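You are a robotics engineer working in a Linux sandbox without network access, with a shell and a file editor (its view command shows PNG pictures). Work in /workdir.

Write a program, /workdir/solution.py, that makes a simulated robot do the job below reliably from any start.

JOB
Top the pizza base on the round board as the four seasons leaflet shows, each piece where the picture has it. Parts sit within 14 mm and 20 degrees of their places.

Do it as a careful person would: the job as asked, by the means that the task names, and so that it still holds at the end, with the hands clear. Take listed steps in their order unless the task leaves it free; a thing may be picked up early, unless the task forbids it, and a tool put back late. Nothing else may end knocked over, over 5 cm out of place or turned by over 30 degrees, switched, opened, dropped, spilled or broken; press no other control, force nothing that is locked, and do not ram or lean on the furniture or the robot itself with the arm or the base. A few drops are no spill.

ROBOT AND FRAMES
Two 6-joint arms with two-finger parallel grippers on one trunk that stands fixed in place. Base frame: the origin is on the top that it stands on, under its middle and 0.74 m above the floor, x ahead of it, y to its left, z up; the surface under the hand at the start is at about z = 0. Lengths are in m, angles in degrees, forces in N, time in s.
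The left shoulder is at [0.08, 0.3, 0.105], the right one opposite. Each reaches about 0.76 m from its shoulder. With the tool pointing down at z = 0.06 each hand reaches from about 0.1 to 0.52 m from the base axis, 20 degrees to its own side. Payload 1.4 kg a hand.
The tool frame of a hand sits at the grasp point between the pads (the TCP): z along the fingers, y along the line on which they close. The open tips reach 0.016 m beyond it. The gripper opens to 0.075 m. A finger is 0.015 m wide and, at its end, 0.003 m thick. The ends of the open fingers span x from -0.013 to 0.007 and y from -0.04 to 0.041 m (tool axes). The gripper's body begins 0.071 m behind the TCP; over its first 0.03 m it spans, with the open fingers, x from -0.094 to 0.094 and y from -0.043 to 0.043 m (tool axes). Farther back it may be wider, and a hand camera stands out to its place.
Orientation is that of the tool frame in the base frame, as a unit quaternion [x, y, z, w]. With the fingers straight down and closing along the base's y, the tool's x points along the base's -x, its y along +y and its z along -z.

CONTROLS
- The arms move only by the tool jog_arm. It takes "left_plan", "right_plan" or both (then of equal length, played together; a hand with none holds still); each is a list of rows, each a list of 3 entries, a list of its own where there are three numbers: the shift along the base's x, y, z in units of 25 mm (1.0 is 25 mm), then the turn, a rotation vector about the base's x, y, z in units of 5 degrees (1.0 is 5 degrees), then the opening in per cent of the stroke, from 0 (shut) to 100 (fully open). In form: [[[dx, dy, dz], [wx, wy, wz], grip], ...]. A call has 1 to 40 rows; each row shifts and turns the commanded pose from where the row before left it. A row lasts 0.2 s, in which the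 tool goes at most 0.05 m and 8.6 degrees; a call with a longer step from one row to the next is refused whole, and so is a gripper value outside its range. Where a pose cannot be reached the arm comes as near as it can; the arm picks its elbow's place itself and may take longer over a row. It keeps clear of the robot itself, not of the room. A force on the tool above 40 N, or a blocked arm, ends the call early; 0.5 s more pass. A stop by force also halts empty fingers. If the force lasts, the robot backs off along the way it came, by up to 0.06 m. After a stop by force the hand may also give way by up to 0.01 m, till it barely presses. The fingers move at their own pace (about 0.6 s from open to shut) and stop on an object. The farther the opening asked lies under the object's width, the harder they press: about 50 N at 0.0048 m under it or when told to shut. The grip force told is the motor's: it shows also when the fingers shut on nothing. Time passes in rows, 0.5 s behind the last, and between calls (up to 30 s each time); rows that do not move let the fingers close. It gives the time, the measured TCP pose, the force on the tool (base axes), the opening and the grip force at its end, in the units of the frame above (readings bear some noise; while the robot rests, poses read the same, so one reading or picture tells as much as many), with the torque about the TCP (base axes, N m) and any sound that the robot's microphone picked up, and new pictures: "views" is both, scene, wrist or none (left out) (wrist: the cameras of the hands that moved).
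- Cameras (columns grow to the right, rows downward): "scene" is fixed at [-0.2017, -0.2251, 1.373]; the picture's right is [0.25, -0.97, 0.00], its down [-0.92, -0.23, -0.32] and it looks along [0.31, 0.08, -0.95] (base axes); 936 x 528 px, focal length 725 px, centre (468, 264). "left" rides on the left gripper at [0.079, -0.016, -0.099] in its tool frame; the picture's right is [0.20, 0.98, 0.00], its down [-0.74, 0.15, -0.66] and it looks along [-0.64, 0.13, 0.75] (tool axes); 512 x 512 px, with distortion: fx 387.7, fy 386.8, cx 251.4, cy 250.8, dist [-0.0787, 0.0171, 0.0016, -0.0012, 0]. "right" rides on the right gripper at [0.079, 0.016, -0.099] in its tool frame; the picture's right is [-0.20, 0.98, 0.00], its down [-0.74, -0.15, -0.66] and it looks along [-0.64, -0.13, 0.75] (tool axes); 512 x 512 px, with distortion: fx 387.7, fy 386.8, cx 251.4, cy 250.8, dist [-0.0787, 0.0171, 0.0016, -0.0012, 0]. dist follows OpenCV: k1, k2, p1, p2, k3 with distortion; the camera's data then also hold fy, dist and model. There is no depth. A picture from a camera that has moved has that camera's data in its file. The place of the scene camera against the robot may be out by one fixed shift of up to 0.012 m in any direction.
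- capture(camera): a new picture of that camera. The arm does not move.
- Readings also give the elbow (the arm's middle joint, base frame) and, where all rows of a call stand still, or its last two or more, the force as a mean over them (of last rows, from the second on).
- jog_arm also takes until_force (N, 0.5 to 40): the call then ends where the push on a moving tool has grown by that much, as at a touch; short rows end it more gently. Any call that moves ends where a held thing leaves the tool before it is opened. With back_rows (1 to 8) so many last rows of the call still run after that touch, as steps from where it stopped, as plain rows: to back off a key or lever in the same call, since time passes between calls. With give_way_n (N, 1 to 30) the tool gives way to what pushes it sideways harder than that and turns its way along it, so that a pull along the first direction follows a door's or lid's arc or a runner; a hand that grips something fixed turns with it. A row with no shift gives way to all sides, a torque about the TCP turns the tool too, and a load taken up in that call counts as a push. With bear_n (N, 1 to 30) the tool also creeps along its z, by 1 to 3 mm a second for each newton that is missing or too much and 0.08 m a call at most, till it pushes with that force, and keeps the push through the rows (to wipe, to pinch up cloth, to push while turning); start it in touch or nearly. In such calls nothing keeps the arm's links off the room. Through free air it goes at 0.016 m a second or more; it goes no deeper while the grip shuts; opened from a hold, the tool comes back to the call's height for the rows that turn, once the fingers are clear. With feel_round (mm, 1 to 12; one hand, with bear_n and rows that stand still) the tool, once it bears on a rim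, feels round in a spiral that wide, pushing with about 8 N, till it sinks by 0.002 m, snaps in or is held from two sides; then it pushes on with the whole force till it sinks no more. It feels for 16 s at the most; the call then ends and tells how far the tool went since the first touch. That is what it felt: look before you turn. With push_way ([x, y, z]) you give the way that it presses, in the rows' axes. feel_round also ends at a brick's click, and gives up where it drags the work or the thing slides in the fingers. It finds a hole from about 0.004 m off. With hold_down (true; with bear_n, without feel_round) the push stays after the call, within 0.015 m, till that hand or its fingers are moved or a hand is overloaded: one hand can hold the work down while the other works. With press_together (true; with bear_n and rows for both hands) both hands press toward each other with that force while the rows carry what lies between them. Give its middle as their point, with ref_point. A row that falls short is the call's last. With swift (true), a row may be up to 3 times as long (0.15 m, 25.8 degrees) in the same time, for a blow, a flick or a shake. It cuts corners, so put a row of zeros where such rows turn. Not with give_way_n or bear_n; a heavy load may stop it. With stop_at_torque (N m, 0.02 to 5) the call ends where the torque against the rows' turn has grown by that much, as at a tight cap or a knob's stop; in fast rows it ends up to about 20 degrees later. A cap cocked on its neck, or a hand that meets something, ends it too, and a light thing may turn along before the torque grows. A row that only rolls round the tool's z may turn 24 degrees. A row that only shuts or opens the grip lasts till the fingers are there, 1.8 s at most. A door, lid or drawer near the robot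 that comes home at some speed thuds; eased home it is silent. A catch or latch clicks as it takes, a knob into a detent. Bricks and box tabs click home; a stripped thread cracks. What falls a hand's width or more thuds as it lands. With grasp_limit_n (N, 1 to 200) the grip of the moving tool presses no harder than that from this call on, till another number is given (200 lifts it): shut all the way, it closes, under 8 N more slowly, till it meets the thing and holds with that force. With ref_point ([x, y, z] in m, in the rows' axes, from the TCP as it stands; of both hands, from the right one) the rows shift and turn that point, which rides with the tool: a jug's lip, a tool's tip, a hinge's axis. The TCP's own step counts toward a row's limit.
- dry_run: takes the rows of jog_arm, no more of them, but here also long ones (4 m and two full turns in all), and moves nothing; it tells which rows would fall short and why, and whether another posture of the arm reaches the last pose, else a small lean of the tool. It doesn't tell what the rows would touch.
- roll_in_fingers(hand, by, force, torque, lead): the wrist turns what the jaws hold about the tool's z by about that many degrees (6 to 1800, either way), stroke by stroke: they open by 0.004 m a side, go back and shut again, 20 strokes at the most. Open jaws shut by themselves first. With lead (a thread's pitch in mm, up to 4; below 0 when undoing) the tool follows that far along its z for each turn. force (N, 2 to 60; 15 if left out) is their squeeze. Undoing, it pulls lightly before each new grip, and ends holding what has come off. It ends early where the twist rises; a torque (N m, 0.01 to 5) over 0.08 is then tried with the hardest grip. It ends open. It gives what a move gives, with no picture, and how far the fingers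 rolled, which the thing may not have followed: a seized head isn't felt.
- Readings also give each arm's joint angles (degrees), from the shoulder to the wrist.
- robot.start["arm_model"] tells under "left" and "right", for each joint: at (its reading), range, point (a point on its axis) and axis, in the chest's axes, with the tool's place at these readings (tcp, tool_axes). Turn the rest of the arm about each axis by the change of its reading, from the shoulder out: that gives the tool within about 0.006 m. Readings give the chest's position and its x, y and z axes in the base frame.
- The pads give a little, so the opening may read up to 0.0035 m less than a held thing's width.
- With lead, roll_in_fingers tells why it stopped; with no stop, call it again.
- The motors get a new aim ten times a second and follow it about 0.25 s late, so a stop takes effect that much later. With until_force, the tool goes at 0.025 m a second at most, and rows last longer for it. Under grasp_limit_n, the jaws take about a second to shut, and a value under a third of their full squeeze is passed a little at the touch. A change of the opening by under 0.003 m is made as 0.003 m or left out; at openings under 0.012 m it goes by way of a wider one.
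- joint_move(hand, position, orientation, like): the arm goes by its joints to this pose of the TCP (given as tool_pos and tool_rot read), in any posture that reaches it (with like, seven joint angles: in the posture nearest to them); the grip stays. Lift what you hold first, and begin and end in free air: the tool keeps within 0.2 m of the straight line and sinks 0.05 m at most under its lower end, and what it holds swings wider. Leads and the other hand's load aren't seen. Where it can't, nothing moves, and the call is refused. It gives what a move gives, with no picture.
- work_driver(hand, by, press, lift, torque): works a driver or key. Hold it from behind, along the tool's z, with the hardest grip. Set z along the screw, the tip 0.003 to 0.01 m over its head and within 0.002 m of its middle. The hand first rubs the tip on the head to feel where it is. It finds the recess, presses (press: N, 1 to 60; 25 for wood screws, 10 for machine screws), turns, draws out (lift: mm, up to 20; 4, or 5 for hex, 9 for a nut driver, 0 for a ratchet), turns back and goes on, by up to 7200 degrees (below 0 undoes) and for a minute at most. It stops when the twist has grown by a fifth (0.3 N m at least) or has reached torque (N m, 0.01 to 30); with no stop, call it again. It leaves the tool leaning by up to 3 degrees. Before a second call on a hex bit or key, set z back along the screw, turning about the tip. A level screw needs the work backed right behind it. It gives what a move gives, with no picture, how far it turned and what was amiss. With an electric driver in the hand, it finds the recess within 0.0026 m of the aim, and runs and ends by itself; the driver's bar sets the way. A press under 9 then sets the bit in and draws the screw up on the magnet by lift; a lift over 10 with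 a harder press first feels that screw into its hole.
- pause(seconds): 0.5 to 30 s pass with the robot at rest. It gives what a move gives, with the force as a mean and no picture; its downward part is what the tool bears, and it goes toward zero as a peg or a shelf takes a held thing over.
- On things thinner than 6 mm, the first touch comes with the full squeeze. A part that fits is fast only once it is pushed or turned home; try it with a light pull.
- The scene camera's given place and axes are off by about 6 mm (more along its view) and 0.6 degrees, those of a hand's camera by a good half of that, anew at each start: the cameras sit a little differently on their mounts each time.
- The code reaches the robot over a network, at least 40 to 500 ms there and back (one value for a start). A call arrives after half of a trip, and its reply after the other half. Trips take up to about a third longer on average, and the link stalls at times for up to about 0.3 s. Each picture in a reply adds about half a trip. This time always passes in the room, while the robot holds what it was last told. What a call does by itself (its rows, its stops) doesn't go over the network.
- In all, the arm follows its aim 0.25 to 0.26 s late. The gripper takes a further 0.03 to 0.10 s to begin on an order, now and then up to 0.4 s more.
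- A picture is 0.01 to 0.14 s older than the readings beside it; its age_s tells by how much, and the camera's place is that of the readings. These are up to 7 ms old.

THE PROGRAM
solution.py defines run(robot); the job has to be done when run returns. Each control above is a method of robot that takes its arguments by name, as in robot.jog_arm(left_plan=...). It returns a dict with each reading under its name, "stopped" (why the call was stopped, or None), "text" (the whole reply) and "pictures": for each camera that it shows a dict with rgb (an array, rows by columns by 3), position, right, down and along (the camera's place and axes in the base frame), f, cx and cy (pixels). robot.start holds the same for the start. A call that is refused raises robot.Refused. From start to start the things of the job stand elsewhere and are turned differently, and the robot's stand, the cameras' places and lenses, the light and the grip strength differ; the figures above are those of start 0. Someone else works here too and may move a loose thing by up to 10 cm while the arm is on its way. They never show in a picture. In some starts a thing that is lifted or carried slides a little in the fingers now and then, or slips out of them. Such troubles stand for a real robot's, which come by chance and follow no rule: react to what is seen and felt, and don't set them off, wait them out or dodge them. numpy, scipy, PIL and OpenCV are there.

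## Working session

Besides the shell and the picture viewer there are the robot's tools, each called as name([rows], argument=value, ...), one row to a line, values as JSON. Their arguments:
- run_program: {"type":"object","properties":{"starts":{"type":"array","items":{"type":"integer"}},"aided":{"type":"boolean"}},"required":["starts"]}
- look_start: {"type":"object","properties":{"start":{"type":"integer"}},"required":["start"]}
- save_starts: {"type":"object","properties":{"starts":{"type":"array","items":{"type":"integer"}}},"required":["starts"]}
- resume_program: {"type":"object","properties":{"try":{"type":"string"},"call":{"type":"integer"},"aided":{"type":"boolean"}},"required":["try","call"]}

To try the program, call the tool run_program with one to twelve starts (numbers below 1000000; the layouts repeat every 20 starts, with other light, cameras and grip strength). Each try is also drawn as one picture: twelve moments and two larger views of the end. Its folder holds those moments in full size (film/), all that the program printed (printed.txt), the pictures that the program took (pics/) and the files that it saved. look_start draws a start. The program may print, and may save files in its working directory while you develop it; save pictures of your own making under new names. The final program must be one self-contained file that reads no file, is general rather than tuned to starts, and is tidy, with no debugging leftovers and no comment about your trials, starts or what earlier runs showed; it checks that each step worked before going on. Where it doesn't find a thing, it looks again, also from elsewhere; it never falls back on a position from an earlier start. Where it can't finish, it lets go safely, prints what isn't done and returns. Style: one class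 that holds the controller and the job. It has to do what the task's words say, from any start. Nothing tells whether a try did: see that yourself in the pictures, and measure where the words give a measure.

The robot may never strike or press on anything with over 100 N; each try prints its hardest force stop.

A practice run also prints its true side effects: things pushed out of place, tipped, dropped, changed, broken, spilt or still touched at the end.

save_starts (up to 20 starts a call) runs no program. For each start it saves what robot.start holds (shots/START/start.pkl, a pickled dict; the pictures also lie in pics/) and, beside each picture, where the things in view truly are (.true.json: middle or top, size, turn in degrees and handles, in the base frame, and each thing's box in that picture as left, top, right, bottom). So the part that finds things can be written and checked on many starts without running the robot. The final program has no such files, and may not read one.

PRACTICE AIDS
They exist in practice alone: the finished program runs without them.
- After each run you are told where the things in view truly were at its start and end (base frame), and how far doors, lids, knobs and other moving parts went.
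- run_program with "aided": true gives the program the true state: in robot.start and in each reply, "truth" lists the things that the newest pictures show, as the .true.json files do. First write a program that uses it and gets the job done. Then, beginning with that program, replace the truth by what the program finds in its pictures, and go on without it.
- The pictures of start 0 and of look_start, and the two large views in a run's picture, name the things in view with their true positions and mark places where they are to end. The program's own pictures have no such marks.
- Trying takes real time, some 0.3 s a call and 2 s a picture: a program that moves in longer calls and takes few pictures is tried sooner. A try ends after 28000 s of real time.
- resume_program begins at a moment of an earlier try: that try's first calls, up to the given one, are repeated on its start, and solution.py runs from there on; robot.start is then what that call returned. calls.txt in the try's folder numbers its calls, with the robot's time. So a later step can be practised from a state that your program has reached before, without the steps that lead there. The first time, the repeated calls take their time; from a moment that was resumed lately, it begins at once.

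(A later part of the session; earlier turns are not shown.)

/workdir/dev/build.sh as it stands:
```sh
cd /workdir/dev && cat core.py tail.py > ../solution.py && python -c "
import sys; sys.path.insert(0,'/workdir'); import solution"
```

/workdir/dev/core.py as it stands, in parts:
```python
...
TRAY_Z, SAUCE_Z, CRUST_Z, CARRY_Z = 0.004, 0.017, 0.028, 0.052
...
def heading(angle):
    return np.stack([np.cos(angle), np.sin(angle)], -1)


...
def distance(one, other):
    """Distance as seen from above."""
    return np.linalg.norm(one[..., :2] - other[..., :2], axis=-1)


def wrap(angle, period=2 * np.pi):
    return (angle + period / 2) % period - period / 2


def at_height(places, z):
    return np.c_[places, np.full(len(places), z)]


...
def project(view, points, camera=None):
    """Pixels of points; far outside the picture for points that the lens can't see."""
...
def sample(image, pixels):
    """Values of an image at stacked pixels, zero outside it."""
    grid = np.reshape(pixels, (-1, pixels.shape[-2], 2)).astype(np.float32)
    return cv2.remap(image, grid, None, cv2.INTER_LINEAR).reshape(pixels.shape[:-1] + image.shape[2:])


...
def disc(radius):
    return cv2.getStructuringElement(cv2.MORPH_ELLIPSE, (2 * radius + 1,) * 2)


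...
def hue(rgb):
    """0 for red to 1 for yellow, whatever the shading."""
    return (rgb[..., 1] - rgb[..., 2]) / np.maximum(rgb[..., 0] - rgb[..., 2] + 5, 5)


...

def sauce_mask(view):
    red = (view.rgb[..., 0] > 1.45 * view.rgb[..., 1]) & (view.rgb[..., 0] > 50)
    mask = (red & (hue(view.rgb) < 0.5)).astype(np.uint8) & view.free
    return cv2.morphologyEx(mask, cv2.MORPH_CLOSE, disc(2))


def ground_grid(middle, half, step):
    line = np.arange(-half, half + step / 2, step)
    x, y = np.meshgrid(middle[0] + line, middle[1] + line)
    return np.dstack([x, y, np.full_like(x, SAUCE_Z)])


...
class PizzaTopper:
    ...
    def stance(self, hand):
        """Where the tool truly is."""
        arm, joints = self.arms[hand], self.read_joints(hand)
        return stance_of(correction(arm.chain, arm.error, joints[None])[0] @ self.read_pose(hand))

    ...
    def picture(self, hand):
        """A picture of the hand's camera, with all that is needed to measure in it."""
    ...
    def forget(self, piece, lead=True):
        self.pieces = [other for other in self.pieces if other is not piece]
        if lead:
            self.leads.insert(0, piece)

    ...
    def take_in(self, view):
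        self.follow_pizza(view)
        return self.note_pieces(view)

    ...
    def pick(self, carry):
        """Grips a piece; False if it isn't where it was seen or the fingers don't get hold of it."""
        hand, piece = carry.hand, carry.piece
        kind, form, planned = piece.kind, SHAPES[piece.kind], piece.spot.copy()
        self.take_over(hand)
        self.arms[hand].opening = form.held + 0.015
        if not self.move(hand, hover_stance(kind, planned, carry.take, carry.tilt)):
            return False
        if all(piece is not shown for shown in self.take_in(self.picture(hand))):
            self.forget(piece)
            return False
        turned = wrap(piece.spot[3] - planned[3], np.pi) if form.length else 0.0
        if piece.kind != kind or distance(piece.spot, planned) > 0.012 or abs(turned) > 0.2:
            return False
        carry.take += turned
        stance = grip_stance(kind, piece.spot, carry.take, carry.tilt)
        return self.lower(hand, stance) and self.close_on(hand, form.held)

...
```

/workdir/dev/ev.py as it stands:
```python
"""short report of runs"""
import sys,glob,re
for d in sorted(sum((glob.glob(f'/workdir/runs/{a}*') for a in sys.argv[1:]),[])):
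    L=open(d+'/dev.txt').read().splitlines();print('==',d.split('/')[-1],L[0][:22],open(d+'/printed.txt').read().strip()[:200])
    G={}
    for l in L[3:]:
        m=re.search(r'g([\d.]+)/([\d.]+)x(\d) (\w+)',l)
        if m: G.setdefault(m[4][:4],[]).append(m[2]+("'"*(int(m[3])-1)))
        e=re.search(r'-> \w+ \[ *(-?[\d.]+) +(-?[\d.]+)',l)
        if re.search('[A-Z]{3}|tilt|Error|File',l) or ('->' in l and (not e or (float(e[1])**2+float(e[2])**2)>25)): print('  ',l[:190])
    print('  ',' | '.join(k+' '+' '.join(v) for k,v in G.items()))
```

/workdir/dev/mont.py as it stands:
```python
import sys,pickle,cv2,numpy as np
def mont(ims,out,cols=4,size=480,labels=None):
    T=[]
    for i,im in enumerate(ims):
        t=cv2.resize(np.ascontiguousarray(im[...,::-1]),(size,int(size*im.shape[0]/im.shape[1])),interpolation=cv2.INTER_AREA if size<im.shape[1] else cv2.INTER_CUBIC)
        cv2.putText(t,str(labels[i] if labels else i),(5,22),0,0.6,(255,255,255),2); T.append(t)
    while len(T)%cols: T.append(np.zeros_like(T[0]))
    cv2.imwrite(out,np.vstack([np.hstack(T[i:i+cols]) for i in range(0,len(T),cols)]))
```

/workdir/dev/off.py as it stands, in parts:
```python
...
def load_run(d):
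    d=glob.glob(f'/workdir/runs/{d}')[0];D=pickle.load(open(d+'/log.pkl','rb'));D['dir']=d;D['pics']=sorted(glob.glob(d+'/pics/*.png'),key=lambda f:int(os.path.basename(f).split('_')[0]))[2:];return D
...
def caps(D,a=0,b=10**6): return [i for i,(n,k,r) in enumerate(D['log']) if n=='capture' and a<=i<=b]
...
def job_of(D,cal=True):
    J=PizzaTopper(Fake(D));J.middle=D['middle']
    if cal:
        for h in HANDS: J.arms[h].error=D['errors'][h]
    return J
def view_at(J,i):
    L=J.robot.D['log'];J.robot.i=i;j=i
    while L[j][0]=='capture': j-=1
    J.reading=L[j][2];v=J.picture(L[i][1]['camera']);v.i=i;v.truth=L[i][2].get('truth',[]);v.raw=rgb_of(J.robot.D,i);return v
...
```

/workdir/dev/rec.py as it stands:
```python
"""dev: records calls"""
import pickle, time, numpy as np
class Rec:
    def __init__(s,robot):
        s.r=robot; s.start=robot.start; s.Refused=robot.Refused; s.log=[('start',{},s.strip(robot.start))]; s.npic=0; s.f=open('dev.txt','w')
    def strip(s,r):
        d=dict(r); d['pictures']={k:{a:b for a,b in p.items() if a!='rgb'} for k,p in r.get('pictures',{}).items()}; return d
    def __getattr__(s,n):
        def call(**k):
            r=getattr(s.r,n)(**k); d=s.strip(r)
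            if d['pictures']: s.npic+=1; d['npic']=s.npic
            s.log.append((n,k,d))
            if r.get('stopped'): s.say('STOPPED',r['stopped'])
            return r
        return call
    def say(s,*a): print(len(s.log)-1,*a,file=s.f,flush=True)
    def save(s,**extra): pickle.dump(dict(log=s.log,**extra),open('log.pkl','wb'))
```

View /workdir/tmp/a.png

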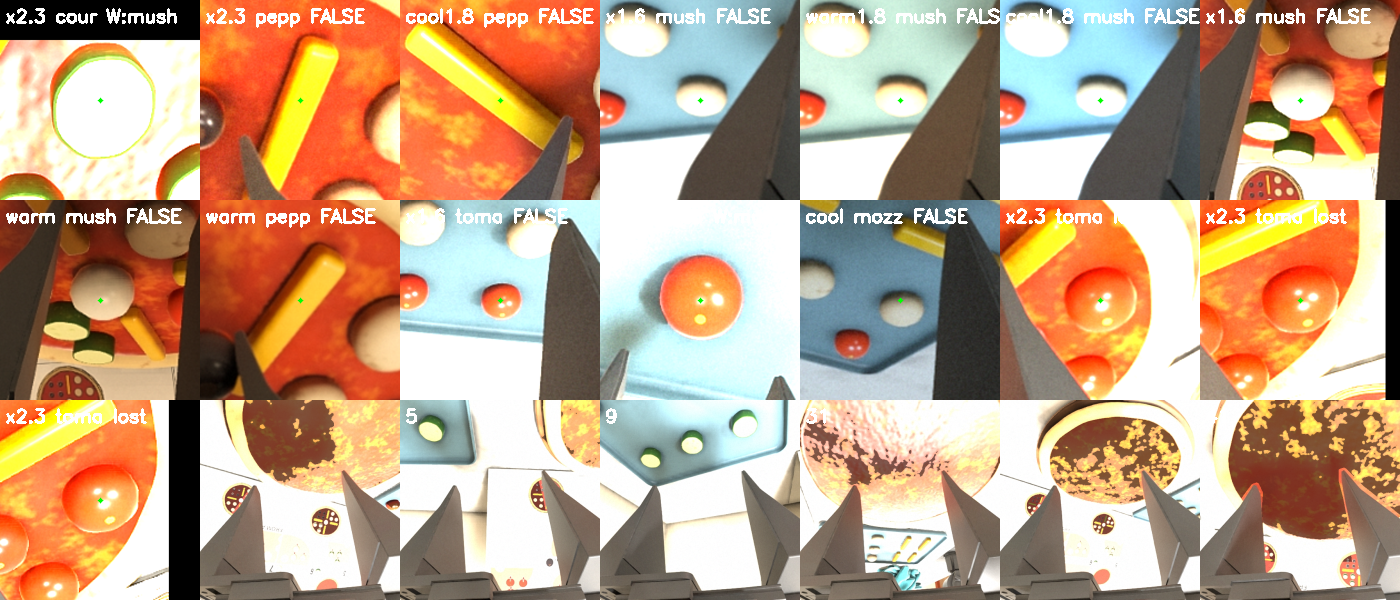

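```bash
cd /workdir/dev; cat > d7.py <<'E'
from off import *
rng=np.random.default_rng(0);S={};
for d in ['026_start27','026_start28','026_start30','026_start33','026_start36','027_start41','027_start5012','027_start5013']:
    D=load_run(d);J=job_of(D)
    for i in caps(D,0,86 if '5012' in d else 58):
        v=view_at(J,i)
        for name,r0,r1,z in (('sauce',0.02,0.12,SAUCE_Z),('crust',0.136,0.142,0.026)):
            r=np.sqrt(rng.uniform(r0**2,r1**2,400));P=at_height(J.middle+r[:,None]*heading(rng.uniform(0,7,400)),z)
            px=project(v,P);ok=(sample(v.free,px)>0)&(distance(P,v.camera[:3,3])<2*v.camera[2,3])
            c=sample(v.rgb,px)[ok]
            if '501' in d:
                if v.hand=='right': S.setdefault((name,'real'),[]).append(c)
            else:
                for g in (1,1.3,1.6,2.2): S.setdefault((name,g),[]).append(np.minimum(c*g,255))
def old(c): return (c[:,0]>1.45*c[:,1])&(hue(c)<.5)
for k in S:
    c=np.vstack(S[k]);cl=c[:,0]>250
    print(k,f'clip {cl.mean():.2f} old {old(c).mean():.2f}',*[f'{a},{t}:{(old(c)|cl&(c[:,1]+a*c[:,2]<t)).mean():.2f}' for a,t in ((1,290),(1,310),(1,330),(1.5,360),(1.5,380),(2,420),(2,440))])
E
python d7.py | sort
```

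```text
('crust', 'real') clip 0.83 old 0.00 1,290:0.00 1,310:0.00 1,330:0.00 1.5,360:0.00 1.5,380:0.00 2,420:0.00 2,440:0.00
('crust', 1) clip 0.07 old 0.01 1,290:0.01 1,310:0.01 1,330:0.01 1.5,360:0.01 1.5,380:0.01 2,420:0.01 2,440:0.01
('crust', 1.3) clip 0.79 old 0.01 1,290:0.01 1,310:0.01 1,330:0.02 1.5,360:0.01 1.5,380:0.01 2,420:0.01 2,440:0.01
('crust', 1.6) clip 0.95 old 0.00 1,290:0.01 1,310:0.01 1,330:0.02 1.5,360:0.01 1.5,380:0.02 2,420:0.01 2,440:0.02
('crust', 2.2) clip 1.00 old 0.00 1,290:0.00 1,310:0.01 1,330:0.01 1.5,360:0.00 1.5,380:0.01 2,420:0.01 2,440:0.01
('sauce', 'real') clip 0.71 old 0.64 1,290:0.67 1,310:0.75 1,330:0.82 1.5,360:0.72 1.5,380:0.79 2,420:0.72 2,440:0.78
('sauce', 1) clip 0.01 old 1.00 1,290:1.00 1,310:1.00 1,330:1.00 1.5,360:1.00 1.5,380:1.00 2,420:1.00 2,440:1.00
('sauce', 1.3) clip 0.45 old 0.99 1,290:1.00 1,310:1.00 1,330:1.00 1.5,360:1.00 1.5,380:1.00 2,420:1.00 2,440:1.00
('sauce', 1.6) clip 0.77 old 0.94 1,290:0.97 1,310:0.98 1,330:0.99 1.5,360:0.98 1.5,380:0.98 2,420:0.98 2,440:0.98
('sauce', 2.2) clip 0.96 old 0.69 1,290:0.79 1,310:0.85 1,330:0.89 1.5,360:0.84 1.5,380:0.87 2,420:0.85 2,440:0.88
```

```bash
cd /workdir/dev; python - <<'E'
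s=open('core.py').read()
old=s[s.index('def sauce_mask(view):'):s.index('def ground_grid(')]
new='''def sauce_mask(view):
    red, green, blue = np.moveaxis(view.rgb, 2, 0)
    plain = (red > 1.45 * green) & (red > 50) & (hue(view.rgb) < 0.5)
    overexposed = (red > 250) & (green + blue < 330)
    return cv2.morphologyEx(np.uint8(plain | overexposed) & view.free, cv2.MORPH_CLOSE, disc(2))


'''
s=s.replace(old,new)
old=s[s.index('        if all(piece is not shown for shown in self.take_in(self.picture(hand))):'):s.index('        carry.take += turned')]
new='''        seen = any(piece is shown for shown in self.take_in(self.picture(hand)))
        if not seen:
            self.forget(piece)
        if not seen or piece.kind != kind:
            self.arms[hand].blocked.append(self.stance(hand))
            return False
        turned = wrap(piece.spot[3] - planned[3], np.pi) if form.length else 0.0
        if distance(piece.spot, planned) > 0.012 or abs(turned) > 0.2:
            return False
'''
s=s.replace(old,new)
open('core.py','w').write(s)
r=open('rec.py').read()
r=r.replace("            if d['pictures']: s.npic+=1","            for p in r.get('pictures',{}).values():\n                if devcfg.GAIN!=1: p['rgb']=np.clip(p['rgb']*float(devcfg.GAIN),0,255).astype(np.uint8)\n            if d['pictures']: s.npic+=1").replace("import pickle, time,","import devcfg, pickle, time,")
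open('rec.py','w').write(r)
E
echo "DROPS={};GO_ON=False;GAIN=1" > devcfg.py; sh build.sh; awk 'length>110{print FILENAME":"FNR": "length}' core.py
```

```text
(no output)
```

run_program(starts=[5012,6011,6005,6092,6093,6056])

```text
start 5012: the program ran to its end; ended at 610 s after 392 calls; force stops 0; side effects: none; picture: runs/033_start5012/film.png
truly, at the start (base frame, m): mozzarella ball middle [0.22, -0.412, 0.017], turned -89.0 degrees; yellow pepper strip middle [0.21, 0.323, 0.01], turned -90.0 degrees; yellow pepper strip middle [0.265, 0.323, 0.01], turned -90.0 degrees; yellow pepper strip middle [0.265, 0.207, 0.01], turned -90.0 degrees; tomato half middle [0.425, 0.34, 0.014], turned -90.0 degrees; tomato half middle [0.425, 0.265, 0.014], turned -90.0 degrees; tomato half middle [0.425, 0.19, 0.014], turned -90.0 degrees; courgette round middle [0.409, -0.334, 0.012], turned -89.0 degrees; courgette round middle [0.41, -0.409, 0.012], turned -89.0 degrees; courgette round middle [0.412, -0.484, 0.012], turned -89.0 degrees; mushroom cap middle [0.345, 0.34, 0.013], turned -90.0 degrees; mushroom cap middle [0.345, 0.265, 0.013], turned -90.0 degrees; mushroom cap middle [0.345, 0.19, 0.013], turned -90.0 degrees; black olive middle [0.309, -0.324, 0.015], turned -89.0 degrees; black olive middle [0.31, -0.382, 0.015], turned -89.0 degrees; black olive middle [0.311, -0.44, 0.015], turned -89.0 degrees
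truly, at the end (base frame, m): mozzarella ball middle [0.341, -0.052, 0.031], turned -11.0 degrees; yellow pepper strip middle [0.342, -0.125, 0.024], turned 91.0 degrees; yellow pepper strip middle [0.267, -0.051, 0.024], turned 1.0 degrees; yellow pepper strip middle [0.417, -0.049, 0.024], turned -180.0 degrees; yellow pepper strip middle [0.34, 0.026, 0.024], turned -89.0 degrees; tomato half middle [0.385, -0.008, 0.028], turned -139.0 degrees; tomato half middle [0.436, -0.004, 0.028], turned -78.0 degrees; tomato half middle [0.387, 0.042, 0.028], turned -172.0 degrees; courgette round middle [0.389, -0.142, 0.026], turned -132.0 degrees; courgette round middle [0.383, -0.095, 0.026], turned -24.0 degrees; courgette round middle [0.434, -0.095, 0.026], turned -77.0 degrees; mushroom cap middle [0.248, -0.005, 0.027], turned -124.0 degrees; mushroom cap middle [0.296, -0.007, 0.027], turned -135.0 degrees; mushroom cap middle [0.294, 0.042, 0.027], turned -132.0 degrees; black olive middle [0.307, -0.129, 0.029], turned -78.0 degrees; black olive middle [0.265, -0.13, 0.029], turned -30.0 degrees
The pizza is topped.

start 6011: the program ran to its end; ended at 619 s after 395 calls; force stops 0; side effects: none; picture: runs/033_start6011/film.png
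truly, at the start (base frame, m): mozzarella ball middle [0.201, -0.386, 0.017], turned -92.0 degrees; yellow pepper strip middle [0.206, 0.336, 0.01], turned -90.0 degrees; yellow pepper strip middle [0.206, 0.22, 0.01], turned -90.0 degrees; yellow pepper strip middle [0.261, 0.336, 0.01], turned -90.0 degrees; yellow pepper strip middle [0.261, 0.22, 0.01], turned -90.0 degrees; tomato half middle [0.421, 0.354, 0.014], turned -90.0 degrees; tomato half middle [0.421, 0.279, 0.014], turned -90.0 degrees; tomato half middle [0.421, 0.204, 0.014], turned -90.0 degrees; courgette round middle [0.394, -0.319, 0.012], turned -92.0 degrees; courgette round middle [0.391, -0.394, 0.012], turned -92.0 degrees; courgette round middle [0.388, -0.469, 0.012], turned -92.0 degrees; mushroom cap middle [0.341, 0.353, 0.013], turned -90.0 degrees; mushroom cap middle [0.341, 0.278, 0.013], turned -90.0 degrees; mushroom cap middle [0.341, 0.203, 0.013], turned -90.0 degrees; black olive middle [0.295, -0.303, 0.015], turned -92.0 degrees; black olive middle [0.292, -0.361, 0.015], turned -92.0 degrees
truly, at the end (base frame, m): mozzarella ball middle [0.34, -0.05, 0.031], turned -4.0 degrees; yellow pepper strip middle [0.341, -0.124, 0.024], turned 90.0 degrees; yellow pepper strip middle [0.267, -0.05, 0.024], turned 0.0 degrees; yellow pepper strip middle [0.418, -0.05, 0.024], turned 180.0 degrees; yellow pepper strip middle [0.342, 0.026, 0.024], turned -90.0 degrees; tomato half middle [0.383, -0.007, 0.028], turned -142.0 degrees; tomato half middle [0.436, -0.002, 0.028], turned -79.0 degrees; tomato half middle [0.387, 0.043, 0.028], turned -174.0 degrees; courgette round middle [0.389, -0.143, 0.026], turned 12.0 degrees; courgette round middle [0.385, -0.091,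 0.026], turned -29.0 degrees; courgette round middle [0.434, -0.094, 0.026], turned -78.0 degrees; mushroom cap middle [0.298, -0.007, 0.027], turned -136.0 degrees; black olive middle [0.306, -0.129, 0.029], turned -87.0 degrees; black olive middle [0.264, -0.129, 0.029], turned -37.0 degrees; black olive middle [0.303, -0.088, 0.029], turned -26.0 degrees; topping tray middle [0.301, -0.39, 0.007], turned -92.0 degrees
The pizza is topped.

start 6005: the program ran to its end; ended at 684 s after 390 calls; force stops 0; side effects: none; picture: runs/033_start6005/film.png
truly, at the start (base frame, m): mozzarella ball middle [0.214, -0.426, 0.017], turned -92.0 degrees; yellow pepper strip middle [0.21, 0.273, 0.01], turned -90.0 degrees; yellow pepper strip middle [0.21, 0.157, 0.01], turned -90.0 degrees; yellow pepper strip middle [0.265, 0.273, 0.01], turned -90.0 degrees; yellow pepper strip middle [0.265, 0.157, 0.01], turned -90.0 degrees; tomato half middle [0.425, 0.29, 0.014], turned -90.0 degrees; tomato half middle [0.425, 0.215, 0.014], turned -90.0 degrees; tomato half middle [0.425, 0.14, 0.014], turned -90.0 degrees; courgette round middle [0.406, -0.356, 0.012], turned -92.0 degrees; courgette round middle [0.404, -0.431, 0.012], turned -92.0 degrees; courgette round middle [0.402, -0.506, 0.012], turned -92.0 degrees; mushroom cap middle [0.345, 0.29, 0.013], turned -90.0 degrees; mushroom cap middle [0.345, 0.215, 0.013], turned -90.0 degrees; mushroom cap middle [0.345, 0.14, 0.013], turned -90.0 degrees; black olive middle [0.304, -0.399, 0.015], turned -92.0 degrees; black olive middle [0.303, -0.457, 0.015], turned -92.0 degrees
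truly, at the end (base frame, m): mozzarella ball middle [0.343, -0.101, 0.031], turned -22.0 degrees; yellow pepper strip middle [0.265, -0.1, 0.024], turned 0.0 degrees; yellow pepper strip middle [0.342, -0.182, 0.024], turned -91.0 degrees; yellow pepper strip middle [0.344, -0.023, 0.024], turned -90.0 degrees; yellow pepper strip middle [0.417, -0.1, 0.024], turned 179.0 degrees; tomato half middle [0.386, -0.058, 0.028], turned -135.0 degrees; tomato half middle [0.438, -0.054, 0.028], turned -89.0 degrees; tomato half middle [0.39, -0.009, 0.028], turned -169.0 degrees; courgette round middle [0.388, -0.195, 0.026], turned -124.0 degrees; courgette round middle [0.385, -0.145, 0.026], turned -32.0 degrees; courgette round middle [0.434, -0.149, 0.026], turned -70.0 degrees; mushroom cap middle [0.251, -0.054, 0.027], turned -117.0 degrees; mushroom cap middle [0.301, -0.058, 0.027], turned -129.0 degrees; mushroom cap middle [0.295, -0.007, 0.027], turned -129.0 degrees; black olive middle [0.307, -0.178, 0.029], turned -73.0 degrees; black olive middle [0.264, -0.18, 0.029], turned -44.0 degrees
The pizza is topped.

start 6092: the program ran to its end; ended at 725 s after 392 calls; force stops 0; side effects: none; picture: runs/033_start6092/film.png
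truly, at the start (base frame, m): mozzarella ball middle [0.22, -0.412, 0.017], turned -89.0 degrees; yellow pepper strip middle [0.21, 0.323, 0.01], turned -90.0 degrees; yellow pepper strip middle [0.21, 0.207, 0.01], turned -90.0 degrees; yellow pepper strip middle [0.265, 0.323, 0.01], turned -90.0 degrees; yellow pepper strip middle [0.265, 0.207, 0.01], turned -90.0 degrees; tomato half middle [0.425, 0.34, 0.014], turned -90.0 degrees; tomato half middle [0.425, 0.265, 0.014], turned -90.0 degrees; tomato half middle [0.425, 0.19, 0.014], turned -90.0 degrees; courgette round middle [0.409, -0.334, 0.012], turned -89.0 degrees; courgette round middle [0.41, -0.409, 0.012], turned -89.0 degrees; courgette round middle [0.412, -0.484, 0.012], turned -89.0 degrees; mushroom cap middle [0.345, 0.34, 0.013], turned -90.0 degrees; mushroom cap middle [0.345, 0.265, 0.013], turned -90.0 degrees; mushroom cap middle [0.345, 0.19, 0.013], turned -90.0 degrees; black olive middle [0.309, -0.324, 0.015], turned -89.0 degrees; black olive middle [0.31, -0.382, 0.015], turned -89.0 degrees
truly, at the end (base frame, m): mozzarella ball middle [0.341, -0.052, 0.031], turned -11.0 degrees; yellow pepper strip middle [0.343, -0.128, 0.024], turned 91.0 degrees; yellow pepper strip middle [0.266, -0.052, 0.024], turned 1.0 degrees; yellow pepper strip middle [0.418, -0.05, 0.024], turned -180.0 degrees; yellow pepper strip middle [0.34, 0.025, 0.024], turned -90.0 degrees; tomato half middle [0.385, -0.009, 0.028], turned -140.0 degrees; tomato half middle [0.436, -0.004, 0.028], turned -77.0 degrees; tomato half middle [0.387, 0.042, 0.028], turned -173.0 degrees; courgette round middle [0.39, -0.145, 0.026], turned 19.0 degrees; courgette round middle [0.384, -0.092, 0.026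], turned -23.0 degrees; courgette round middle [0.435, -0.096, 0.026], turned -77.0 degrees; mushroom cap middle [0.247, -0.005, 0.027], turned -126.0 degrees; mushroom cap middle [0.299, -0.009, 0.027], turned -134.0 degrees; mushroom cap middle [0.295, 0.041, 0.027], turned -132.0 degrees; black olive middle [0.306, -0.129, 0.029], turned -78.0 degrees; black olive middle [0.264, -0.13, 0.029], turned -32.0 degrees
The pizza is topped.

start 6093: the program ran to its end; ended at 803 s after 451 calls; force stops 0; side effects: none; picture: runs/033_start6093/film.png
truly, at the start (base frame, m): mozzarella ball middle [0.246, -0.534, 0.017], turned -76.0 degrees; yellow pepper strip middle [0.259, 0.231, 0.01], turned -91.0 degrees; yellow pepper strip middle [0.257, 0.115, 0.01], turned -91.0 degrees; yellow pepper strip middle [0.314, 0.231, 0.01], turned -91.0 degrees; yellow pepper strip middle [0.312, 0.115, 0.01], turned -91.0 degrees; tomato half middle [0.474, 0.246, 0.014], turned -91.0 degrees; tomato half middle [0.473, 0.171, 0.014], turned -91.0 degrees; tomato half middle [0.472, 0.096, 0.014], turned -91.0 degrees; courgette round middle [0.412, -0.415, 0.012], turned -76.0 degrees; courgette round middle [0.43, -0.488, 0.012], turned -76.0 degrees; courgette round middle [0.448, -0.561, 0.012], turned -76.0 degrees; mushroom cap middle [0.394, 0.247, 0.013], turned -91.0 degrees; mushroom cap middle [0.393, 0.172, 0.013], turned -91.0 degrees; mushroom cap middle [0.392, 0.097, 0.013], turned -91.0 degrees; black olive middle [0.312, -0.428, 0.015], turned -76.0 degrees; black olive middle [0.326, -0.484, 0.015], turned -76.0 degrees
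truly, at the end (base frame, m): mozzarella ball middle [0.394, -0.151, 0.031], turned 0.0 degrees; yellow pepper strip middle [0.395, -0.228, 0.024], turned -89.0 degrees; yellow pepper strip middle [0.315, -0.152, 0.024], turned 180.0 degrees; yellow pepper strip middle [0.394, -0.074, 0.024], turned -90.0 degrees; yellow pepper strip middle [0.469, -0.151, 0.024], turned -180.0 degrees; tomato half middle [0.435, -0.108, 0.028], turned -150.0 degrees; tomato half middle [0.485, -0.105, 0.028], turned -157.0 degrees; tomato half middle [0.439, -0.059, 0.028], turned -152.0 degrees; courgette round middle [0.44, -0.245, 0.026], turned -109.0 degrees; courgette round middle [0.437, -0.193, 0.026], turned -4.0 degrees; courgette round middle [0.487, -0.197, 0.026], turned -58.0 degrees; mushroom cap middle [0.301, -0.105, 0.027], turned -111.0 degrees; mushroom cap middle [0.35, -0.108, 0.027], turned -124.0 degrees; mushroom cap middle [0.347, -0.056, 0.027], turned -125.0 degrees; black olive middle [0.316, -0.228, 0.029], turned -18.0 degrees; black olive middle [0.358, -0.229, 0.029], turned -28.0 degrees
The pizza is topped.

start 6056: the program ran to its end; ended at 718 s after 406 calls; force stops 0; side effects: none; picture: runs/033_start6056/film.png
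truly, at the start (base frame, m): mozzarella ball middle [0.242, -0.358, 0.017], turned -83.0 degrees; yellow pepper strip middle [0.258, 0.374, 0.01], turned -90.0 degrees; yellow pepper strip middle [0.258, 0.258, 0.01], turned -90.0 degrees; yellow pepper strip middle [0.313, 0.374, 0.01], turned -90.0 degrees; yellow pepper strip middle [0.313, 0.258, 0.01], turned -90.0 degrees; tomato half middle [0.473, 0.391, 0.014], turned -90.0 degrees; tomato half middle [0.473, 0.316, 0.014], turned -90.0 degrees; tomato half middle [0.473, 0.241, 0.014], turned -90.0 degrees; courgette round middle [0.421, -0.26, 0.012], turned -83.0 degrees; courgette round middle [0.43, -0.335, 0.012], turned -83.0 degrees; courgette round middle [0.439, -0.409, 0.012], turned -83.0 degrees; mushroom cap middle [0.393, 0.391, 0.013], turned -90.0 degrees; mushroom cap middle [0.393, 0.316, 0.013], turned -90.0 degrees; mushroom cap middle [0.393, 0.241, 0.013], turned -90.0 degrees; black olive middle [0.321, -0.26, 0.015], turned -83.0 degrees; black olive middle [0.328, -0.318, 0.015], turned -83.0 degrees
truly, at the end (base frame, m): mozzarella ball middle [0.392, -0.002, 0.031], turned -6.0 degrees; yellow pepper strip middle [0.393, -0.077, 0.024], turned 89.0 degrees; yellow pepper strip middle [0.316, 0.0, 0.024], turned -1.0 degrees; yellow pepper strip middle [0.469, -0.001, 0.024], turned 179.0 degrees; yellow pepper strip middle [0.393, 0.077, 0.024], turned -90.0 degrees; tomato half middle [0.434, 0.043, 0.028], turned -155.0 degrees; tomato half middle [0.485, 0.044, 0.028], turned -79.0 degrees; tomato half middle [0.438, 0.091, 0.028], turned 174.0 degrees; courgette round middle [0.437, -0.095, 0.026], turned 0.0 degrees; courgette round middle [0.434, -0.044, 0.026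], turned -28.0 degrees; courgette round middle [0.485, -0.048, 0.026], turned -81.0 degrees; mushroom cap middle [0.35, 0.042, 0.027], turned -136.0 degrees; mushroom cap middle [0.347, 0.093, 0.027], turned -131.0 degrees; black olive middle [0.314, -0.077, 0.029], turned -50.0 degrees; black olive middle [0.355, -0.08, 0.029], turned -7.0 degrees; black olive middle [0.314, -0.037, 0.029], turned 8.0 degrees
The pizza is topped.
```

```bash
cd /workdir/dev; python ev.py 033 | grep -v "the held thing left" | grep -v "^   mozz" | cut -c1-140; echo "DROPS={};GO_ON=True;GAIN=1.9" > devcfg.py; sh build.sh
```

```text
== 033_start5012 64 cal [340. -56.] 999 The pizza is topped.
   272   FORGET mushroom [347.4 334.9]
   392 END [] [340.  -55.6] -0.1 18 cpu 49
== 033_start6005 70 cal [359. -98.] 720 The pizza is topped.
   390 END [] [359.8 -96.6] 0.0 18 cpu 50
== 033_start6011 59 cal [343. -53.] 804 The pizza is topped.
   395 END [] [343.3 -52.8] -0.2 18 cpu 46
== 033_start6056 60 cal [383.   2.] 759 The pizza is topped.
   97 [81] g12.8/2.7x1 pepper left  [301. 374.] 4.9 [20. 90. -0.] -> pepp [ 6.6 -0.3] 1.10
   406 END [] [384.1   1.3] 0.1 18 cpu 43
== 033_start6092 59 cal [340. -56.] 762 The pizza is topped.
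   97 [80] g12.8/2.2x1 pepper left  [267. 319.] 6.6 [20. 89. -0.] -> pepp [6.  0.2] 1.05
   392 END [] [340.5 -56.2] -0.2 18 cpu 45
== 033_start6093 60 cal [ 391. -153.] 7 The pizza is topped.
   153 [135] g12.8/5.0x2 pepper left RELAY [256. 228.] 5.5 [  0. -91. -91.] -> pepp [-0.6  0.6] 1.22
   210 [196] g30.9/3.1x1 tomato left RELAY [471. 242.] 2.4 [  5.  -8. -44.] -> toma [-0.9 -0.8] 1.25
   246 [231] g30.4/2.4x1 tomato left RELAY [471. 168.] 2.7 [ 10. -18. -44.] -> toma [-0.4 -0.1] 1.23
   451 END [] [ 391.1 -152.4] -0.4 18 cpu 52
```

run_program(starts=[6001,6004,6019], aided=true)

```text
start 6001: the program ran to its end; ended at 643 s after 398 calls; force stops 0; side effects: none; picture: runs/034_start6001/film.png
truly, at the start (base frame, m): mozzarella ball middle [0.202, -0.347, 0.017], turned -91.0 degrees; yellow pepper strip middle [0.21, 0.373, 0.01], turned -90.0 degrees; yellow pepper strip middle [0.21, 0.257, 0.01], turned -90.0 degrees; yellow pepper strip middle [0.265, 0.373, 0.01], turned -90.0 degrees; yellow pepper strip middle [0.265, 0.257, 0.01], turned -90.0 degrees; tomato half middle [0.425, 0.39, 0.014], turned -90.0 degrees; tomato half middle [0.425, 0.315, 0.014], turned -90.0 degrees; tomato half middle [0.425, 0.24, 0.014], turned -90.0 degrees; courgette round middle [0.394, -0.276, 0.012], turned -91.0 degrees; courgette round middle [0.392, -0.351, 0.012], turned -91.0 degrees; courgette round middle [0.391, -0.426, 0.012], turned -91.0 degrees; mushroom cap middle [0.345, 0.39, 0.013], turned -90.0 degrees; mushroom cap middle [0.345, 0.315, 0.013], turned -90.0 degrees; mushroom cap middle [0.345, 0.24, 0.013], turned -90.0 degrees; black olive middle [0.294, -0.262, 0.015], turned -91.0 degrees; black olive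 middle [0.293, -0.32, 0.015], turned -91.0 degrees
truly, at the end (base frame, m): mozzarella ball middle [0.341, 0.002, 0.031], turned 4.0 degrees; yellow pepper strip middle [0.341, -0.072, 0.024], turned 90.0 degrees; yellow pepper strip middle [0.266, 0.002, 0.024], turned 0.0 degrees; yellow pepper strip middle [0.416, 0.001, 0.024], turned 180.0 degrees; yellow pepper strip middle [0.34, 0.077, 0.024], turned -90.0 degrees; tomato half middle [0.384, 0.043, 0.028], turned -158.0 degrees; tomato half middle [0.435, 0.046, 0.028], turned -81.0 degrees; tomato half middle [0.387, 0.094, 0.028], turned 172.0 degrees; courgette round middle [0.388, -0.091, 0.026], turned -3.0 degrees; courgette round middle [0.385, -0.041, 0.026], turned -42.0 degrees; courgette round middle [0.437, -0.045, 0.026], turned -82.0 degrees; mushroom cap middle [0.248, 0.048, 0.027], turned -146.0 degrees; mushroom cap middle [0.298, 0.044, 0.027], turned -140.0 degrees; mushroom cap middle [0.294, 0.095, 0.027], turned -134.0 degrees; black olive middle [0.307, -0.076, 0.029], turned -89.0 degrees; black olive middle [0.264, -0.076, 0.029], turned -39.0 degrees
The pizza is topped.

start 6004: the program ran to its end; ended at 700 s after 390 calls; force stops 0; side effects: none; picture: runs/034_start6004/film.png
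truly, at the start (base frame, m): mozzarella ball middle [0.25, -0.323, 0.017], turned -76.0 degrees; yellow pepper strip middle [0.256, 0.423, 0.01], turned -89.0 degrees; yellow pepper strip middle [0.258, 0.307, 0.01], turned -89.0 degrees; yellow pepper strip middle [0.311, 0.424, 0.01], turned -89.0 degrees; yellow pepper strip middle [0.313, 0.308, 0.01], turned -89.0 degrees; tomato half middle [0.47, 0.444, 0.014], turned -89.0 degrees; tomato half middle [0.472, 0.369, 0.014], turned -89.0 degrees; tomato half middle [0.473, 0.294, 0.014], turned -89.0 degrees; courgette round middle [0.416, -0.203, 0.012], turned -76.0 degrees; courgette round middle [0.434, -0.276, 0.012], turned -76.0 degrees; courgette round middle [0.453, -0.348, 0.012], turned -76.0 degrees; mushroom cap middle [0.39, 0.443, 0.013], turned -89.0 degrees; mushroom cap middle [0.392, 0.368, 0.013], turned -89.0 degrees; mushroom cap middle [0.393, 0.293, 0.013], turned -89.0 degrees; black olive middle [0.316, -0.216, 0.015], turned -76.0 degrees; black olive middle [0.33, -0.272, 0.015], turned -76.0 degrees
truly, at the end (base frame, m): mozzarella ball middle [0.391, 0.05, 0.031], turned -5.0 degrees; yellow pepper strip middle [0.392, -0.025, 0.024], turned 90.0 degrees; yellow pepper strip middle [0.314, 0.051, 0.024], turned -180.0 degrees; yellow pepper strip middle [0.468, 0.052, 0.024], turned 180.0 degrees; yellow pepper strip middle [0.391, 0.126, 0.024], turned 90.0 degrees; tomato half middle [0.435, 0.091, 0.028], turned -152.0 degrees; tomato half middle [0.486, 0.097, 0.028], turned -79.0 degrees; tomato half middle [0.44, 0.144, 0.028], turned -35.0 degrees; courgette round middle [0.438, -0.043, 0.026], turned 3.0 degrees; courgette round middle [0.436, 0.009, 0.026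], turned -39.0 degrees; courgette round middle [0.487, 0.004, 0.026], turned -63.0 degrees; mushroom cap middle [0.296, 0.098, 0.027], turned -138.0 degrees; mushroom cap middle [0.348, 0.094, 0.027], turned -136.0 degrees; mushroom cap middle [0.345, 0.144, 0.027], turned -146.0 degrees; black olive middle [0.314, -0.028, 0.029], turned -47.0 degrees; black olive middle [0.355, -0.028, 0.029], turned -39.0 degrees
The pizza is topped.

start 6019: the program ran to its end; ended at 677 s after 423 calls; force stops 0; side effects: none; picture: runs/034_start6019/film.png
truly, at the start (base frame, m): mozzarella ball middle [0.245, -0.466, 0.017], turned -97.0 degrees; yellow pepper strip middle [0.26, 0.223, 0.01], turned -90.0 degrees; yellow pepper strip middle [0.26, 0.107, 0.01], turned -90.0 degrees; yellow pepper strip middle [0.315, 0.223, 0.01], turned -90.0 degrees; yellow pepper strip middle [0.315, 0.107, 0.01], turned -90.0 degrees; tomato half middle [0.475, 0.24, 0.014], turned -90.0 degrees; tomato half middle [0.475, 0.165, 0.014], turned -90.0 degrees; tomato half middle [0.475, 0.09, 0.014], turned -90.0 degrees; courgette round middle [0.443, -0.415, 0.012], turned -97.0 degrees; courgette round middle [0.434, -0.489, 0.012], turned -97.0 degrees; courgette round middle [0.425, -0.564, 0.012], turned -97.0 degrees; mushroom cap middle [0.395, 0.24, 0.013], turned -90.0 degrees; mushroom cap middle [0.395, 0.165, 0.013], turned -90.0 degrees; mushroom cap middle [0.395, 0.09, 0.013], turned -90.0 degrees; black olive middle [0.345, -0.391, 0.015], turned -97.0 degrees; black olive middle [0.338, -0.448, 0.015], turned -97.0 degrees
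truly, at the end (base frame, m): mozzarella ball middle [0.391, -0.15, 0.03], turned -30.0 degrees; yellow pepper strip middle [0.314, -0.15, 0.024], turned 0.0 degrees; yellow pepper strip middle [0.392, -0.226, 0.024], turned -90.0 degrees; yellow pepper strip middle [0.391, -0.074, 0.024], turned -90.0 degrees; yellow pepper strip middle [0.465, -0.15, 0.024], turned -180.0 degrees; tomato half middle [0.434, -0.109, 0.028], turned -129.0 degrees; tomato half middle [0.486, -0.105, 0.028], turned -156.0 degrees; tomato half middle [0.436, -0.059, 0.028], turned -151.0 degrees; courgette round middle [0.437, -0.244, 0.025], turned -130.0 degrees; courgette round middle [0.487, -0.197, 0.025], turned -87.0 degrees; courgette round middle [0.436, -0.192, 0.025], turned -15.0 degrees; mushroom cap middle [0.297, -0.104, 0.027], turned -109.0 degrees; mushroom cap middle [0.349, -0.108, 0.027], turned -123.0 degrees; mushroom cap middle [0.345, -0.056, 0.027], turned -124.0 degrees; black olive middle [0.356, -0.227, 0.028], turned -62.0 degrees; black olive middle [0.315, -0.227, 0.028], turned -39.0 degrees
The pizza is topped.
```

```bash
cd /workdir; echo "DROPS={};GO_ON=False;GAIN=1" > dev/devcfg.py; cp dev/core.py solution.py; python - <<'E'
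import ast,re,collections
s=open('/workdir/solution.py').read();t=ast.parse(s)
words=collections.Counter(re.findall(r'[A-Za-z_]\w*',s))
defs=[n.name for n in ast.walk(t) if isinstance(n,(ast.FunctionDef,ast.ClassDef))]+[x.id for n in t.body if isinstance(n,ast.Assign) for tt in n.targets for x in ast.walk(tt) if isinstance(x,ast.Name)]
print('unused:',[d for d in defs if words[d]<2 and d not in('__init__',)])
print('classes:',[n.name for n in t.body if isinstance(n,ast.ClassDef)],'lines',s.count('\n'),'longest',max(map(len,s.splitlines())))
E
grep -n -i -E "truth|debug|dbg|trial|open\(|pickle|imwrite|print\(|todo" solution.py; grep -n "^import\|^from" solution.py
```

```text
unused: []
classes: ['PizzaTopper'] lines 1098 longest 110
1090:            print("Stopped:", trouble)
1094:        print("Not done: " + ", ".join(self.undone()) if self.undone() else "The pizza is topped.")
9:from collections import Counter
10:from itertools import combinations, product
11:from types import SimpleNamespace as Record
13:import cv2
14:import numpy as np
15:from scipy.optimize import least_squares, linear_sum_assignment
16:from scipy.spatial.transform import Rotation
```

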